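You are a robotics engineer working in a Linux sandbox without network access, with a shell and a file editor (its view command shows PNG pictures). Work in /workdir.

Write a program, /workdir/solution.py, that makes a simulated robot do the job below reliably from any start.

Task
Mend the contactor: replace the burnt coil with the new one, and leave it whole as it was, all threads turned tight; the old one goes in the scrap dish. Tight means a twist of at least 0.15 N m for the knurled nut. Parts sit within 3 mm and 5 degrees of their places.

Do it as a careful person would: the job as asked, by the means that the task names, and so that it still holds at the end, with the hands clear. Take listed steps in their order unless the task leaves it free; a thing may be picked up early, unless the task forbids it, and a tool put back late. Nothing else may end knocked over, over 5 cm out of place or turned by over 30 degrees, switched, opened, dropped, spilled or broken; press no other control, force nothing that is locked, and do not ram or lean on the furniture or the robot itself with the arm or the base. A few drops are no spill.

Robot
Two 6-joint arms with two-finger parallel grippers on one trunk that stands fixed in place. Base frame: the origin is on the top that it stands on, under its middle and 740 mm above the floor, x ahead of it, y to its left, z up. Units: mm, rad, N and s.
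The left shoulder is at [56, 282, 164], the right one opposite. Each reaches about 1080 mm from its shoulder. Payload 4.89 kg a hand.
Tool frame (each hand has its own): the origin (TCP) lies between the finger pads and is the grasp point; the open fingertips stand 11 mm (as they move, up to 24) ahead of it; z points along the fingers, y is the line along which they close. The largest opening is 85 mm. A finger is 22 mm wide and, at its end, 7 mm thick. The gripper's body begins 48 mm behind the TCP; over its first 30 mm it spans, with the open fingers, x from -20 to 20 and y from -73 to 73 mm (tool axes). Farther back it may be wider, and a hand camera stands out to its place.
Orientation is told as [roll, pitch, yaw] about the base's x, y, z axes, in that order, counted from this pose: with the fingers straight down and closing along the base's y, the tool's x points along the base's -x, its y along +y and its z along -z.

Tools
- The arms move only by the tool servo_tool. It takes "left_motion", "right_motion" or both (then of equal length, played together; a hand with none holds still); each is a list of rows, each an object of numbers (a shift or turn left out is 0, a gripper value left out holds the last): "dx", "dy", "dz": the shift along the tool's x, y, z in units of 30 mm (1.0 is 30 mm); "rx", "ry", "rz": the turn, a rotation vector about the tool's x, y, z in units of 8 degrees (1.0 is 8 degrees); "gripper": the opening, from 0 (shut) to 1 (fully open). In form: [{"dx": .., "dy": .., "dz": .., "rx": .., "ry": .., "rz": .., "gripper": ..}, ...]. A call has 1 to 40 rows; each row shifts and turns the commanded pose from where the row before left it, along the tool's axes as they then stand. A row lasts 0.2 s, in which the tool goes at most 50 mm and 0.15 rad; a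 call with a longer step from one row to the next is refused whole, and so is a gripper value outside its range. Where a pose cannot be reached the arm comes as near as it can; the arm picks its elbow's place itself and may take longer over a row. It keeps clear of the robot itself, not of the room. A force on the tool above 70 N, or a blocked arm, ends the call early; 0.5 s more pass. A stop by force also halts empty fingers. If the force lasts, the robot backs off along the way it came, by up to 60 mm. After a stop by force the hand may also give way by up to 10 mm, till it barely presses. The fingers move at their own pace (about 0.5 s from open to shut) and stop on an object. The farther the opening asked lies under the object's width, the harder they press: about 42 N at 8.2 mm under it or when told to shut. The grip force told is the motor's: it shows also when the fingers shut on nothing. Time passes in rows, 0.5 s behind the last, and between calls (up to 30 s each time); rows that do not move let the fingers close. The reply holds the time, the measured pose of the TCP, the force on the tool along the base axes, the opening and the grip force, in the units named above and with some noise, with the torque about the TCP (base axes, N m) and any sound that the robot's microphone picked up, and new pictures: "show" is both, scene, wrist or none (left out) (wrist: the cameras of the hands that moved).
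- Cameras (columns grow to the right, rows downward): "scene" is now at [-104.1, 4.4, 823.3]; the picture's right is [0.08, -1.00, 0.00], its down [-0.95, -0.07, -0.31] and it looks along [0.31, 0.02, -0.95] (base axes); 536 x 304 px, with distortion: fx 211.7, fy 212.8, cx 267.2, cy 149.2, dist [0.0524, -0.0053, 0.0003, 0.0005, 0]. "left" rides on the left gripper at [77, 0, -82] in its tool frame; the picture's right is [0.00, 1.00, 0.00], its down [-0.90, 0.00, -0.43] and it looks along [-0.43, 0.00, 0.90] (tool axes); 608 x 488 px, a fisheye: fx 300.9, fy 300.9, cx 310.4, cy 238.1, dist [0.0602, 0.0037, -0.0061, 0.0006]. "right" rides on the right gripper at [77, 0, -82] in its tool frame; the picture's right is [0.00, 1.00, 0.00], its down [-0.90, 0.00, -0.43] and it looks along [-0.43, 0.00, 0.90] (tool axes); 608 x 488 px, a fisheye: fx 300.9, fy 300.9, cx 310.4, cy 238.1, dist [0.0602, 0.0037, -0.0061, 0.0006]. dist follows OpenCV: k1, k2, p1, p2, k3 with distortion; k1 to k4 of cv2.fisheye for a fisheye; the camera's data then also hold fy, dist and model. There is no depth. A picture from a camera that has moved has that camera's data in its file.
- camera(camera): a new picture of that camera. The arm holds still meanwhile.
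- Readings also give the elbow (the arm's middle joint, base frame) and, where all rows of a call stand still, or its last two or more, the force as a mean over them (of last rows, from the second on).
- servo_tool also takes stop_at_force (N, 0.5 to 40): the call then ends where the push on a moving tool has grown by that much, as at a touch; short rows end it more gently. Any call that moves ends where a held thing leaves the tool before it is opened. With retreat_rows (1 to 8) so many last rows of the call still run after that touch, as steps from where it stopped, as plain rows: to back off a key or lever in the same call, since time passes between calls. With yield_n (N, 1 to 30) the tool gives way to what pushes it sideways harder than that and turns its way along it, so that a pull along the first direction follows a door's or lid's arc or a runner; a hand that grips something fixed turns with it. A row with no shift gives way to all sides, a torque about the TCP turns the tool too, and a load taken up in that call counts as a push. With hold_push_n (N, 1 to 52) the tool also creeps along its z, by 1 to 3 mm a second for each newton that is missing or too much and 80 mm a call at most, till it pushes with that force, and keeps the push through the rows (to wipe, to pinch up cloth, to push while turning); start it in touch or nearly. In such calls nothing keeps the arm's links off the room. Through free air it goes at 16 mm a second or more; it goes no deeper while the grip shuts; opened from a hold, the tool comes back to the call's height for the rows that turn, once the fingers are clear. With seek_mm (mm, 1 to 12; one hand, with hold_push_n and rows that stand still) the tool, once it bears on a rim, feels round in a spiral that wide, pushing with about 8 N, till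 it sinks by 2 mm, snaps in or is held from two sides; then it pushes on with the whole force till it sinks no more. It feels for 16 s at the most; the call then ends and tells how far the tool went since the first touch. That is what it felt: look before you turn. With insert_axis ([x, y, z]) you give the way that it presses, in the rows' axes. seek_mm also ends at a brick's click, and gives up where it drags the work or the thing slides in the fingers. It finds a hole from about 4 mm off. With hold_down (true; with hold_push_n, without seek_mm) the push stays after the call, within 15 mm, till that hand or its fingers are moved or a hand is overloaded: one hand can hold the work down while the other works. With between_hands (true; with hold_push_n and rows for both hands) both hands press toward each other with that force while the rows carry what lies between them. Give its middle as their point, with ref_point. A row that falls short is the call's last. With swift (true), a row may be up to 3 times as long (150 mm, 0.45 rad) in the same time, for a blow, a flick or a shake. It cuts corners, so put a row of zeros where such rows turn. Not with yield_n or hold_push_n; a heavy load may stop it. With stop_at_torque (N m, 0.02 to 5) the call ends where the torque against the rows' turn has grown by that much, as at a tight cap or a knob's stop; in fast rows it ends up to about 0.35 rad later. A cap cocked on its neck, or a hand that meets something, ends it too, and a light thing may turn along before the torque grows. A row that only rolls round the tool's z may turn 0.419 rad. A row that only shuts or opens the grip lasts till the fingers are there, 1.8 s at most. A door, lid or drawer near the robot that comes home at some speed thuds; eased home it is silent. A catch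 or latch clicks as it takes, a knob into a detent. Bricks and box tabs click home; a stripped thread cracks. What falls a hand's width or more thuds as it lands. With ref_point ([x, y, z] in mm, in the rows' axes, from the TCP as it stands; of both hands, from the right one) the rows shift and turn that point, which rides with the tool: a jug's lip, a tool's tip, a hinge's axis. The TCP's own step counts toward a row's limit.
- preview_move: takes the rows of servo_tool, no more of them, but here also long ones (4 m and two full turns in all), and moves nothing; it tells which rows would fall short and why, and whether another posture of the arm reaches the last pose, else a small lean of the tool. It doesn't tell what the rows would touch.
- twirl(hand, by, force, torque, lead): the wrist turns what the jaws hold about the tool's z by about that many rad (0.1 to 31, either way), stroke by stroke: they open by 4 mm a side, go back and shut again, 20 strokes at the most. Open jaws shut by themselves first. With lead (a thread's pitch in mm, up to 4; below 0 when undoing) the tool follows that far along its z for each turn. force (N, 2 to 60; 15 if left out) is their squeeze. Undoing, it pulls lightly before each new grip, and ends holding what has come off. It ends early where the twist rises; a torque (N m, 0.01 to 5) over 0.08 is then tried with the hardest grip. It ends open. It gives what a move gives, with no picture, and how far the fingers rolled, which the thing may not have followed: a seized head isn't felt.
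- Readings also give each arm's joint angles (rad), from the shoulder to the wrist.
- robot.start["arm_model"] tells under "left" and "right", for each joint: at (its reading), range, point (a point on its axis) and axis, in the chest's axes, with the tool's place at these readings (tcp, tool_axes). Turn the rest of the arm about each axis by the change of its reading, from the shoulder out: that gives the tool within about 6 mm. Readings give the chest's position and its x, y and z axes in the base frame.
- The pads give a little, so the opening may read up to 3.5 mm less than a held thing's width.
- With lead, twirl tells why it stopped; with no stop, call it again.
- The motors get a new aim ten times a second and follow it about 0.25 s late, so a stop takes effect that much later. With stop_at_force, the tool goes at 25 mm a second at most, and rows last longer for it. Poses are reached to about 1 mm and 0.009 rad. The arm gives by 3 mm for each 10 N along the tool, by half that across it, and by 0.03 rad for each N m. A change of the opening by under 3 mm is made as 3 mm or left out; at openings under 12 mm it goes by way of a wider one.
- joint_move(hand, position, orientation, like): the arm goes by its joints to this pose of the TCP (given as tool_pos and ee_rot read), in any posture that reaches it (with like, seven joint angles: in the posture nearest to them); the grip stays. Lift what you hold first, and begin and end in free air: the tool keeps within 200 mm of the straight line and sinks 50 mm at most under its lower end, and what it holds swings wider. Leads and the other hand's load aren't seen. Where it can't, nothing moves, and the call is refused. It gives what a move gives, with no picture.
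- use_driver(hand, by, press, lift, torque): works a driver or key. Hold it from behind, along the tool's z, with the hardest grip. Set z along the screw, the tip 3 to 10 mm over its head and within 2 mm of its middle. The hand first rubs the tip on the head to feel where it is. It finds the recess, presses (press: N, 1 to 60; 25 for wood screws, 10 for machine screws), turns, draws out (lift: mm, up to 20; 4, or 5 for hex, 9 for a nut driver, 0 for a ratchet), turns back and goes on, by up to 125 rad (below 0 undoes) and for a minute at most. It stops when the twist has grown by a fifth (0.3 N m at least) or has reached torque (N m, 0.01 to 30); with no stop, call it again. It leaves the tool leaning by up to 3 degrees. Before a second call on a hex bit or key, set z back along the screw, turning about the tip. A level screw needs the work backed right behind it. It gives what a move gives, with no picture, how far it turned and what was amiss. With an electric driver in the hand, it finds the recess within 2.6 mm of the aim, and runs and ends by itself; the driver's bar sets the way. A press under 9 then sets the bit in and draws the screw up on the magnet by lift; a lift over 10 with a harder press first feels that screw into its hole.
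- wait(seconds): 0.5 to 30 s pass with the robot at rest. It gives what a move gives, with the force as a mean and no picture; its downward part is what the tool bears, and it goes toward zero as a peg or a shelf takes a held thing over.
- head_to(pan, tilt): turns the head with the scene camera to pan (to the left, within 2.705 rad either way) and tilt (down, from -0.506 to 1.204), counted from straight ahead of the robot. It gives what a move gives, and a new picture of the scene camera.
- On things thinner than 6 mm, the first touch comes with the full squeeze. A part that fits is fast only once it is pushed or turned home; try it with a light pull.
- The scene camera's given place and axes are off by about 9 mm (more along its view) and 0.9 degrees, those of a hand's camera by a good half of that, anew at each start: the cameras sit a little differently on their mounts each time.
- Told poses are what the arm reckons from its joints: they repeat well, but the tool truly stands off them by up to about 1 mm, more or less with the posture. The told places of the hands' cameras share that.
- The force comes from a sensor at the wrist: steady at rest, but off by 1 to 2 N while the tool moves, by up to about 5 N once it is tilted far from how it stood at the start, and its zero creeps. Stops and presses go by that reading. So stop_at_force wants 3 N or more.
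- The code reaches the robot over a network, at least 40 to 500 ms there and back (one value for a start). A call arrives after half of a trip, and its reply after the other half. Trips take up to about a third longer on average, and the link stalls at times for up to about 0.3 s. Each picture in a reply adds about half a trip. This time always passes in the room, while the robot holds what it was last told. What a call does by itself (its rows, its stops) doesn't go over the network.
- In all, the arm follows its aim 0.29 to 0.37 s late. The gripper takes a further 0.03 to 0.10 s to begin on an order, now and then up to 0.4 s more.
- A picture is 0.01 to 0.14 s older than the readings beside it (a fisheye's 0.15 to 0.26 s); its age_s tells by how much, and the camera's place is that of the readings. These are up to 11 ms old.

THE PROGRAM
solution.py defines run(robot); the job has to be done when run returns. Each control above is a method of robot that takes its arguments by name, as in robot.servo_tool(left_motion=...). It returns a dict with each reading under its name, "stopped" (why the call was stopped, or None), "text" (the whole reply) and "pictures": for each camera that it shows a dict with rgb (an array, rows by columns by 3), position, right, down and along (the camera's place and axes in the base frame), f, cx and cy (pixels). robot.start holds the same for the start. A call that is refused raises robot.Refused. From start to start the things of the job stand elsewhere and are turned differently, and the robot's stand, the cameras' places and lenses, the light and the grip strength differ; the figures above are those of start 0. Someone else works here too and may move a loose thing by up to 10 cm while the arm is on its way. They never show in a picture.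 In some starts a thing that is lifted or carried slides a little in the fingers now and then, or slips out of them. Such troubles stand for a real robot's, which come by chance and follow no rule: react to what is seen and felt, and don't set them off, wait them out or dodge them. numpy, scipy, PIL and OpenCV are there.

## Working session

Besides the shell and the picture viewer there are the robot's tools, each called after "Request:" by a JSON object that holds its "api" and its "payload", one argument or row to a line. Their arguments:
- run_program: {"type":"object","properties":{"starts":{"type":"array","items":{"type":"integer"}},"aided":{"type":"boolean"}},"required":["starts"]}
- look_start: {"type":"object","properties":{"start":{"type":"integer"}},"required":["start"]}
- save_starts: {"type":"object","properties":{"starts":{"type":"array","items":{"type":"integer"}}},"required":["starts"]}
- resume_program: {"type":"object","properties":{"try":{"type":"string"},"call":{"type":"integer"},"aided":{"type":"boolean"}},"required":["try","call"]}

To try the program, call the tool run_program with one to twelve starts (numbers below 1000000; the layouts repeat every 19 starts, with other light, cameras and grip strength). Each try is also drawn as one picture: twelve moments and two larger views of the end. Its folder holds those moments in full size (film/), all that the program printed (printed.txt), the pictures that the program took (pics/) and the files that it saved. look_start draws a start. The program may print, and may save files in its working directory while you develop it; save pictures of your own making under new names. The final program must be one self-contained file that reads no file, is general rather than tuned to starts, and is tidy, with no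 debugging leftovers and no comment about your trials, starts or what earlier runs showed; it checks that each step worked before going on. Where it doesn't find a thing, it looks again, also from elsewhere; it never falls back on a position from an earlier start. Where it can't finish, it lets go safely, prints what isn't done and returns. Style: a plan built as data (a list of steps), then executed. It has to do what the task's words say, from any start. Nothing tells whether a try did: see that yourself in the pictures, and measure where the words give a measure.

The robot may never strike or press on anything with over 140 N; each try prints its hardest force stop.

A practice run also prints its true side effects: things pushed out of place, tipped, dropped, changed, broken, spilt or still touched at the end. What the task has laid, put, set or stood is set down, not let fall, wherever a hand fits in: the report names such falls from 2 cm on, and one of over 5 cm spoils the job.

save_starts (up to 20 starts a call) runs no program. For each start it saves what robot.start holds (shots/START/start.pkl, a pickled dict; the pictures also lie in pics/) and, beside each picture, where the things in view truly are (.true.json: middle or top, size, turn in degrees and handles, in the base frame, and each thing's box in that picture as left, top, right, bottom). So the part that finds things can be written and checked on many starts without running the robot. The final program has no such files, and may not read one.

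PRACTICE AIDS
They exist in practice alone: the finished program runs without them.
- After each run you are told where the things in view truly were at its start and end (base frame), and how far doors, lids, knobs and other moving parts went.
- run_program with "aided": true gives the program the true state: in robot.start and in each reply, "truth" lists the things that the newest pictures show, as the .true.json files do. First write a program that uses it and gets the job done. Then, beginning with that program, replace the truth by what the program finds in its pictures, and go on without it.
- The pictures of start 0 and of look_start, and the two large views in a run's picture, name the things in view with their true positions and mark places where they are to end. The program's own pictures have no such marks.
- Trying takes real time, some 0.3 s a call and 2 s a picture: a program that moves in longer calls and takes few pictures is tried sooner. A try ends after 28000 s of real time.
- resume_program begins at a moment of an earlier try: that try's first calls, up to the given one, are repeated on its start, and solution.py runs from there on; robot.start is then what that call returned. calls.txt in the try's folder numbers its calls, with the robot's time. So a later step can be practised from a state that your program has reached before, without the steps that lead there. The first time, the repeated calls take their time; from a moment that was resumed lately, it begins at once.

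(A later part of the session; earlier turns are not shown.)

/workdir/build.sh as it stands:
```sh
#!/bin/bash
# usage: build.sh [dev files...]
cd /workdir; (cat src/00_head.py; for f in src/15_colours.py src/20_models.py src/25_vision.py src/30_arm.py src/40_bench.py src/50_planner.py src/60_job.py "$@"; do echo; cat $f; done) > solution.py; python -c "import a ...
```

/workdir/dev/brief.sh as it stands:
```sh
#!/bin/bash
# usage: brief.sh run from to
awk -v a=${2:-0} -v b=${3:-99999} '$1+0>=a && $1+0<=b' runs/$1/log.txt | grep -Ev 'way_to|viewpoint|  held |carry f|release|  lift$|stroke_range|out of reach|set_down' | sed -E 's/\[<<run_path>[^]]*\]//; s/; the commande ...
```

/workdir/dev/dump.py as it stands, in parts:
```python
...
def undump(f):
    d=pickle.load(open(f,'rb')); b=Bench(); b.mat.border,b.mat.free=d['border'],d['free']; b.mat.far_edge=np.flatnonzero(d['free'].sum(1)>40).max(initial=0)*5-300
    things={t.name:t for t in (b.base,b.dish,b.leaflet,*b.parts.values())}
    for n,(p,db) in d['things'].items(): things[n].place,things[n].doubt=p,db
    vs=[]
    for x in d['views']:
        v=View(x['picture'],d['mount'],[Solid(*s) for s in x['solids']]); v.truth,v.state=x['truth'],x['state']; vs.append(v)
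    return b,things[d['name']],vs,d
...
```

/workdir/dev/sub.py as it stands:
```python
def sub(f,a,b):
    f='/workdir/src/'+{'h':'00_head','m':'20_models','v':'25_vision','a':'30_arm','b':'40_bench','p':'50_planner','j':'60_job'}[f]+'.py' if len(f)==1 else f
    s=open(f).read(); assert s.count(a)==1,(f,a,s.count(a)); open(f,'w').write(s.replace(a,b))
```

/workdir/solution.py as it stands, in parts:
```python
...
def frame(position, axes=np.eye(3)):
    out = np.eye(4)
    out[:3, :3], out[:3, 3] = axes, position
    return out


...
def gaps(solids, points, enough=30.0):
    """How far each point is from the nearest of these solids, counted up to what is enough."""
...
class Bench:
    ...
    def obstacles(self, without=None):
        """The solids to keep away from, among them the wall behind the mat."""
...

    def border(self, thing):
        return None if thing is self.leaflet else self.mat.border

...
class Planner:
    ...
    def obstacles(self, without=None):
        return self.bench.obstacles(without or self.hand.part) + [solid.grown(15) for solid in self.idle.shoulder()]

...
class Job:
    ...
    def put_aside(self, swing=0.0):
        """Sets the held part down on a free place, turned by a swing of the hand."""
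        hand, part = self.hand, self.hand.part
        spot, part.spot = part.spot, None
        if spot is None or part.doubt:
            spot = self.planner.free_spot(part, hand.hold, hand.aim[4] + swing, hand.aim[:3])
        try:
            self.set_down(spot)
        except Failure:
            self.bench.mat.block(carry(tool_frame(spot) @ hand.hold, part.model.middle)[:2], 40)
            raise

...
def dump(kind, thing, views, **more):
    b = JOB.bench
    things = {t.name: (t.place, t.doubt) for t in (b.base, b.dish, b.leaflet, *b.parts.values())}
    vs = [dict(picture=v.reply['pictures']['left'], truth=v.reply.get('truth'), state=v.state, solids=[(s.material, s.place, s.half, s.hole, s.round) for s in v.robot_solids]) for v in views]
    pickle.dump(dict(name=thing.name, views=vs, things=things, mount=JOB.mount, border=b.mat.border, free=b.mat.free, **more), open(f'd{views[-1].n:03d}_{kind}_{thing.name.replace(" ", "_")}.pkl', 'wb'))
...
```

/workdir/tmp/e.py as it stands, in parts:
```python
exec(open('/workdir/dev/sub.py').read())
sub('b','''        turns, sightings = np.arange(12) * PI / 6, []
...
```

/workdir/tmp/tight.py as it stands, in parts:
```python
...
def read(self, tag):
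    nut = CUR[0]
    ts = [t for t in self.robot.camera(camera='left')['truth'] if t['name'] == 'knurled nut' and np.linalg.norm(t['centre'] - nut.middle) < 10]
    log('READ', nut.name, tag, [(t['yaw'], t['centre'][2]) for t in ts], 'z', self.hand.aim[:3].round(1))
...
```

Request:
{"api": "run_program", "payload": {
  "starts": [56,57,58,59,61,62,63,64],
  "aided": true
}}

```text
start 56: the program ran to its end; ended at 1502 s after 674 calls; force stops 0; side effects: none; picture: runs/038_start56/film.png
truly, at the start (base frame, mm): new coil middle [66.0, 158.0, 14.0], turned -40.0 degrees; contactor cover middle [210.0, 140.0, 55.0], turned -90.0 degrees; knurled nut middle [179.0, 159.0, 95.0], turned -90.0 degrees; knurled nut middle [241.0, 121.0, 95.0], turned -90.0 degrees; con scrap top [184.0, -65.0, 4.0], turned -64.0 degrees; contactor leaflet middle [497.0, 101.0, 133.0], turned -87.0 degrees; scrap dish middle [184.0, -65.0, 14.0], turned -64.0 degrees
truly, at the end (base frame, mm): contactor cover middle [210.0, 140.0, 55.0], turned -90.0 degrees; knurled nut middle [179.0, 159.0, 95.0], turned -33.0 degrees; knurled nut middle [241.0, 121.0, 95.0], turned 147.0 degrees; burnt coil middle [188.0, -75.0, 18.0], turned -94.0 degrees; con scrap top [194.0, -89.0, 4.0], turned -70.0 degrees; scrap dish middle [194.0, -89.0, 14.0], turned -70.0 degrees; contactor leaflet middle [497.0, 101.0, 133.0], turned -87.0 degrees
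379.4 DROPPED ('new coil', 1) [210. 140. 129.  -0.   0.]
632.3 DROPPED ('armature', 1) [165.  68. 134.  -0.  -0.]
The contactor is mended.
1501.9 end cpu 210 views 127 mount [-1.78  0.38 -4.55  0.   -0.   -0.01]

start 57: the program ran to its end; ended at 1317 s after 626 calls; force stops 0; side effects: none; picture: runs/038_start57/film.png
truly, at the start (base frame, mm): new coil middle [278.0, -17.0, 14.0], turned 99.0 degrees; contactor cover middle [160.0, 40.0, 55.0], turned -90.0 degrees; knurled nut middle [129.0, 59.0, 95.0], turned -90.0 degrees; knurled nut middle [191.0, 21.0, 95.0], turned -90.0 degrees; con scrap top [130.0, -149.0, 4.0], turned 156.0 degrees; contactor leaflet middle [434.0, 31.0, 133.0], turned -85.0 degrees
truly, at the end (base frame, mm): contactor cover middle [160.0, 40.0, 55.0], turned -90.0 degrees; knurled nut middle [129.0, 59.0, 95.0], turned 31.0 degrees; knurled nut middle [191.0, 21.0, 95.0], turned -71.0 degrees; burnt coil middle [132.0, -148.0, 18.0], turned -60.0 degrees; con scrap top [130.0, -149.0, 4.0], turned 156.0 degrees; scrap dish middle [130.0, -149.0, 14.0], turned 156.0 degrees; contactor leaflet middle [434.0, 31.0, 133.0], turned -85.0 degrees
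228.5 !! carry Failure the held thing left the tool far nut [ 270. -156.  137.   -0.   -0.]
337.0 DROPPED ('burnt coil', 0) [160.  40. 115.  -0.   0.]
794.8 DROPPED ('far nut', 1) [196.  98. 204.  -3.   1.]
The contactor is mended.
1317.4 end cpu 148 views 113 mount [ 5.45  0.69  9.01 -0.02 -0.    0.01]

start 58: the program ran to its end; ended at 1527 s after 642 calls; force stops 0; side effects: none; picture: runs/038_start58/film.png
truly, at the start (base frame, mm): new coil middle [104.0, 15.0, 14.0], turned 96.0 degrees; contactor cover middle [260.0, -10.0, 55.0], turned -90.0 degrees; knurled nut middle [229.0, 9.0, 95.0], turned -90.0 degrees; knurled nut middle [291.0, -29.0, 95.0], turned -90.0 degrees; con scrap top [265.0, -249.0, 4.0], turned 116.0 degrees; contactor leaflet middle [498.0, -3.0, 133.0], turned -81.0 degrees; scrap dish middle [265.0, -249.0, 14.0], turned 116.0 degrees
truly, at the end (base frame, mm): contactor cover middle [260.0, -11.0, 55.0], turned -90.0 degrees; knurled nut middle [229.0, 9.0, 95.0], turned 68.0 degrees; knurled nut middle [291.0, -29.0, 95.0], turned -9.0 degrees; burnt coil middle [263.0, -249.0, 18.0], turned -61.0 degrees; con scrap top [265.0, -249.0, 4.0], turned 116.0 degrees; scrap dish middle [265.0, -249.0, 14.0], turned 116.0 degrees; contactor leaflet middle [498.0, -3.0, 133.0], turned -81.0 degrees
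329.8 DROPPED ('burnt coil', 0) [260. -11. 116.  -0.  -0.]
616.8 DROPPED ('cover', 1) [261. -10. 187.  -0.  -0.]
829.5 DROPPED ('near nut', 1) [229.   9. 165.  -0.   0.]
The contactor is mended.
1526.6 end cpu 200 views 118 mount [ -5.91   4.06 -12.03  -0.01   0.01  -0.01]

start 59: the program ran to its end; ended at 1835 s after 728 calls; force stops 0; side effects: none; picture: runs/038_start59/film.png
truly, at the start (base frame, mm): new coil middle [66.0, 117.0, 14.0], turned -18.0 degrees; contactor cover middle [160.0, 40.0, 55.0], turned -90.0 degrees; knurled nut middle [129.0, 59.0, 95.0], turned -90.0 degrees; knurled nut middle [191.0, 21.0, 95.0], turned -90.0 degrees; con scrap top [105.0, -154.0, 4.0], turned -46.0 degrees; contactor leaflet middle [373.0, 161.0, 133.0], turned -99.0 degrees
truly, at the end (base frame, mm): contactor cover middle [160.0, 39.0, 55.0], turned -90.0 degrees; knurled nut middle [129.0, 59.0, 95.0], turned 113.0 degrees; knurled nut middle [191.0, 21.0, 95.0], turned 104.0 degrees; burnt coil middle [103.0, -154.0, 18.0], turned -90.0 degrees; con scrap top [105.0, -154.0, 4.0], turned -46.0 degrees; scrap dish middle [105.0, -154.0, 14.0], turned -46.0 degrees; contactor leaflet middle [373.0, 161.0, 133.0], turned -99.0 degrees
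164.5 DROPPED ('near nut', 0) [203. 112. 167.   2.   0.]
399.3 !! set_down Failure something lies where the cover was to go cover [176. 200.  66.  -0.  -0.]
620.7 DROPPED ('armature', 1) [158.  39. 114.  -0.  -0.]
853.1 DROPPED ('cover', 1) [160.  41. 186.   0.   0.]
The contactor is mended.
1834.8 end cpu 234 views 144 mount [  3.34  -4.15 -10.07  -0.     0.02  -0.  ]

start 61: the program ran to its end; ended at 1505 s after 679 calls; force stops 0; side effects: none; picture: runs/038_start61/film.png
truly, at the start (base frame, mm): new coil middle [178.0, -120.0, 14.0], turned -160.0 degrees; contactor cover middle [260.0, -10.0, 55.0], turned -90.0 degrees; knurled nut middle [229.0, 9.0, 95.0], turned -90.0 degrees; knurled nut middle [291.0, -29.0, 95.0], turned -90.0 degrees; con scrap top [340.0, -178.0, 4.0], turned -106.0 degrees; contactor leaflet middle [554.0, -112.0, 133.0], turned -91.0 degrees; scrap dish middle [340.0, -178.0, 14.0], turned -106.0 degrees
truly, at the end (base frame, mm): contactor cover middle [260.0, -11.0, 55.0], turned -90.0 degrees; knurled nut middle [229.0, 9.0, 95.0], turned 14.0 degrees; knurled nut middle [291.0, -29.0, 95.0], turned -21.0 degrees; burnt coil middle [330.0, -175.0, 24.0], turned -92.0 degrees; con scrap top [343.0, -179.0, 4.0], turned -107.0 degrees; scrap dish middle [343.0, -179.0, 14.0], turned -107.0 degrees; contactor leaflet middle [554.0, -112.0, 133.0], turned -91.0 degrees
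305.1 !! carry Failure the held thing left the tool armature [133. 102. 103.  -0.   0.]
377.4 DROPPED ('burnt coil', 0) [ 340. -178.  106.   -0.   -0.]
548.8 DROPPED ('armature', 1) [261. -10. 133.   0.   0.]
761.2 DROPPED ('cover', 1) [261. -10. 180.  -0.  -0.]
The contactor is mended.
1505.2 end cpu 244 views 126 mount [ 5.07  0.99  1.35 -0.    0.   -0.  ]

start 62: the program ran to its end; ended at 1346 s after 622 calls; force stops 0; side effects: none; picture: runs/038_start62/film.png
truly, at the start (base frame, mm): new coil middle [173.0, -32.0, 14.0], turned 43.0 degrees; contactor cover middle [310.0, 40.0, 55.0], turned -90.0 degrees; knurled nut middle [279.0, 59.0, 95.0], turned -90.0 degrees; knurled nut middle [341.0, 21.0, 95.0], turned -90.0 degrees; con scrap top [341.0, -227.0, 4.0], turned -101.0 degrees; contactor leaflet middle [595.0, 18.0, 133.0], turned -93.0 degrees; scrap dish middle [341.0, -227.0, 14.0], turned -101.0 degrees
truly, at the end (base frame, mm): contactor cover middle [310.0, 40.0, 55.0], turned -90.0 degrees; knurled nut middle [279.0, 59.0, 95.0], turned -154.0 degrees; knurled nut middle [341.0, 21.0, 95.0], turned -22.0 degrees; burnt coil middle [341.0, -227.0, 18.0], turned -90.0 degrees; con scrap top [341.0, -227.0, 4.0], turned -101.0 degrees; scrap dish middle [341.0, -227.0, 14.0], turned -101.0 degrees; contactor leaflet middle [595.0, 18.0, 133.0], turned -93.0 degrees
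248.7 DROPPED ('cover', 0) [310.  40. 179.   0.   0.]
349.7 DROPPED ('armature', 0) [267. -32. 134.  -3.  -0.]
813.8 DROPPED ('far nut', 1) [340.  21. 165.   0.  -0.]
The contactor is mended.
1346.0 end cpu 147 views 109 mount [ 0.03  3.3  -1.48 -0.01 -0.01 -0.  ]

start 63: the program ran to its end; ended at 1549 s after 689 calls; force stops 0; side effects: none; picture: runs/038_start63/film.png
truly, at the start (base frame, mm): new coil middle [133.0, 45.0, 14.0], turned -22.0 degrees; contactor cover middle [260.0, 90.0, 55.0], turned -90.0 degrees; knurled nut middle [229.0, 109.0, 95.0], turned -90.0 degrees; knurled nut middle [291.0, 71.0, 95.0], turned -90.0 degrees; con scrap top [287.0, -64.0, 4.0], turned -15.0 degrees; contactor leaflet middle [532.0, 45.0, 133.0], turned -98.0 degrees; scrap dish middle [287.0, -64.0, 14.0], turned -15.0 degrees
truly, at the end (base frame, mm): contactor cover middle [260.0, 90.0, 55.0], turned -90.0 degrees; knurled nut middle [229.0, 109.0, 95.0], turned 113.0 degrees; knurled nut middle [291.0, 71.0, 95.0], turned -24.0 degrees; burnt coil middle [289.0, -66.0, 18.0], turned -60.0 degrees; con scrap top [290.0, -65.0, 4.0], turned -16.0 degrees; scrap dish middle [290.0, -65.0, 14.0], turned -16.0 degrees; contactor leaflet middle [532.0, 45.0, 133.0], turned -98.0 degrees
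262.7 DROPPED ('cover', 0) [261. 178. 193.  -0.   0.]
325.6 !! lift Failure the held thing left the tool cover [260.  90. 122.   0.  -0.]
401.9 SLID cover v36 [-0.3 -0.1 54.2] tilt 0.6 c0.84 e0.24 c1.00 e0.76 w 56.0 err [ 0.8  0.2 -0.4] true tilt 1 yaw 179.0
406.8 !! carry Failure the held thing left the tool cover [301. 307. 157.   2.   0.]
584.3 DROPPED ('armature', 1) [216.  18. 133.  -3.   0.]
The contactor is mended.
1549.3 end cpu 238 views 127 mount [ -2.91   3.09 -13.15  -0.01  -0.01   0.  ]

start 64: the program ran to its end; ended at 1389 s after 658 calls; force stops 0; side effects: none; picture: runs/038_start64/film.png
truly, at the start (base frame, mm): new coil middle [87.0, -13.0, 14.0], turned 83.0 degrees; contactor cover middle [210.0, 40.0, 55.0], turned -90.0 degrees; knurled nut middle [179.0, 59.0, 95.0], turned -90.0 degrees; knurled nut middle [241.0, 21.0, 95.0], turned -90.0 degrees; con scrap top [258.0, -219.0, 4.0], turned -99.0 degrees; contactor leaflet middle [489.0, 83.0, 133.0], turned -96.0 degrees; scrap dish middle [258.0, -219.0, 14.0], turned -99.0 degrees
truly, at the end (base frame, mm): contactor cover middle [210.0, 40.0, 55.0], turned -90.0 degrees; knurled nut middle [179.0, 59.0, 95.0], turned -115.0 degrees; knurled nut middle [241.0, 21.0, 95.0], turned -115.0 degrees; burnt coil middle [259.0, -218.0, 18.0], turned 120.0 degrees; con scrap top [258.0, -219.0, 4.0], turned -99.0 degrees; scrap dish middle [258.0, -219.0, 14.0], turned -99.0 degrees; contactor leaflet middle [489.0, 83.0, 133.0], turned -96.0 degrees
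127.7 DROPPED ('near nut', 0) [117. 111. 166.   1.   0.]
515.6 DROPPED ('armature', 1) [209.  39. 119.   0.  -0.]
724.3 DROPPED ('near nut', 1) [228. 112. 198.  -3.   1.]
The contactor is mended.
1388.5 end cpu 172 views 120 mount [ 3.71  1.71  7.79 -0.    0.01  0.  ]
```

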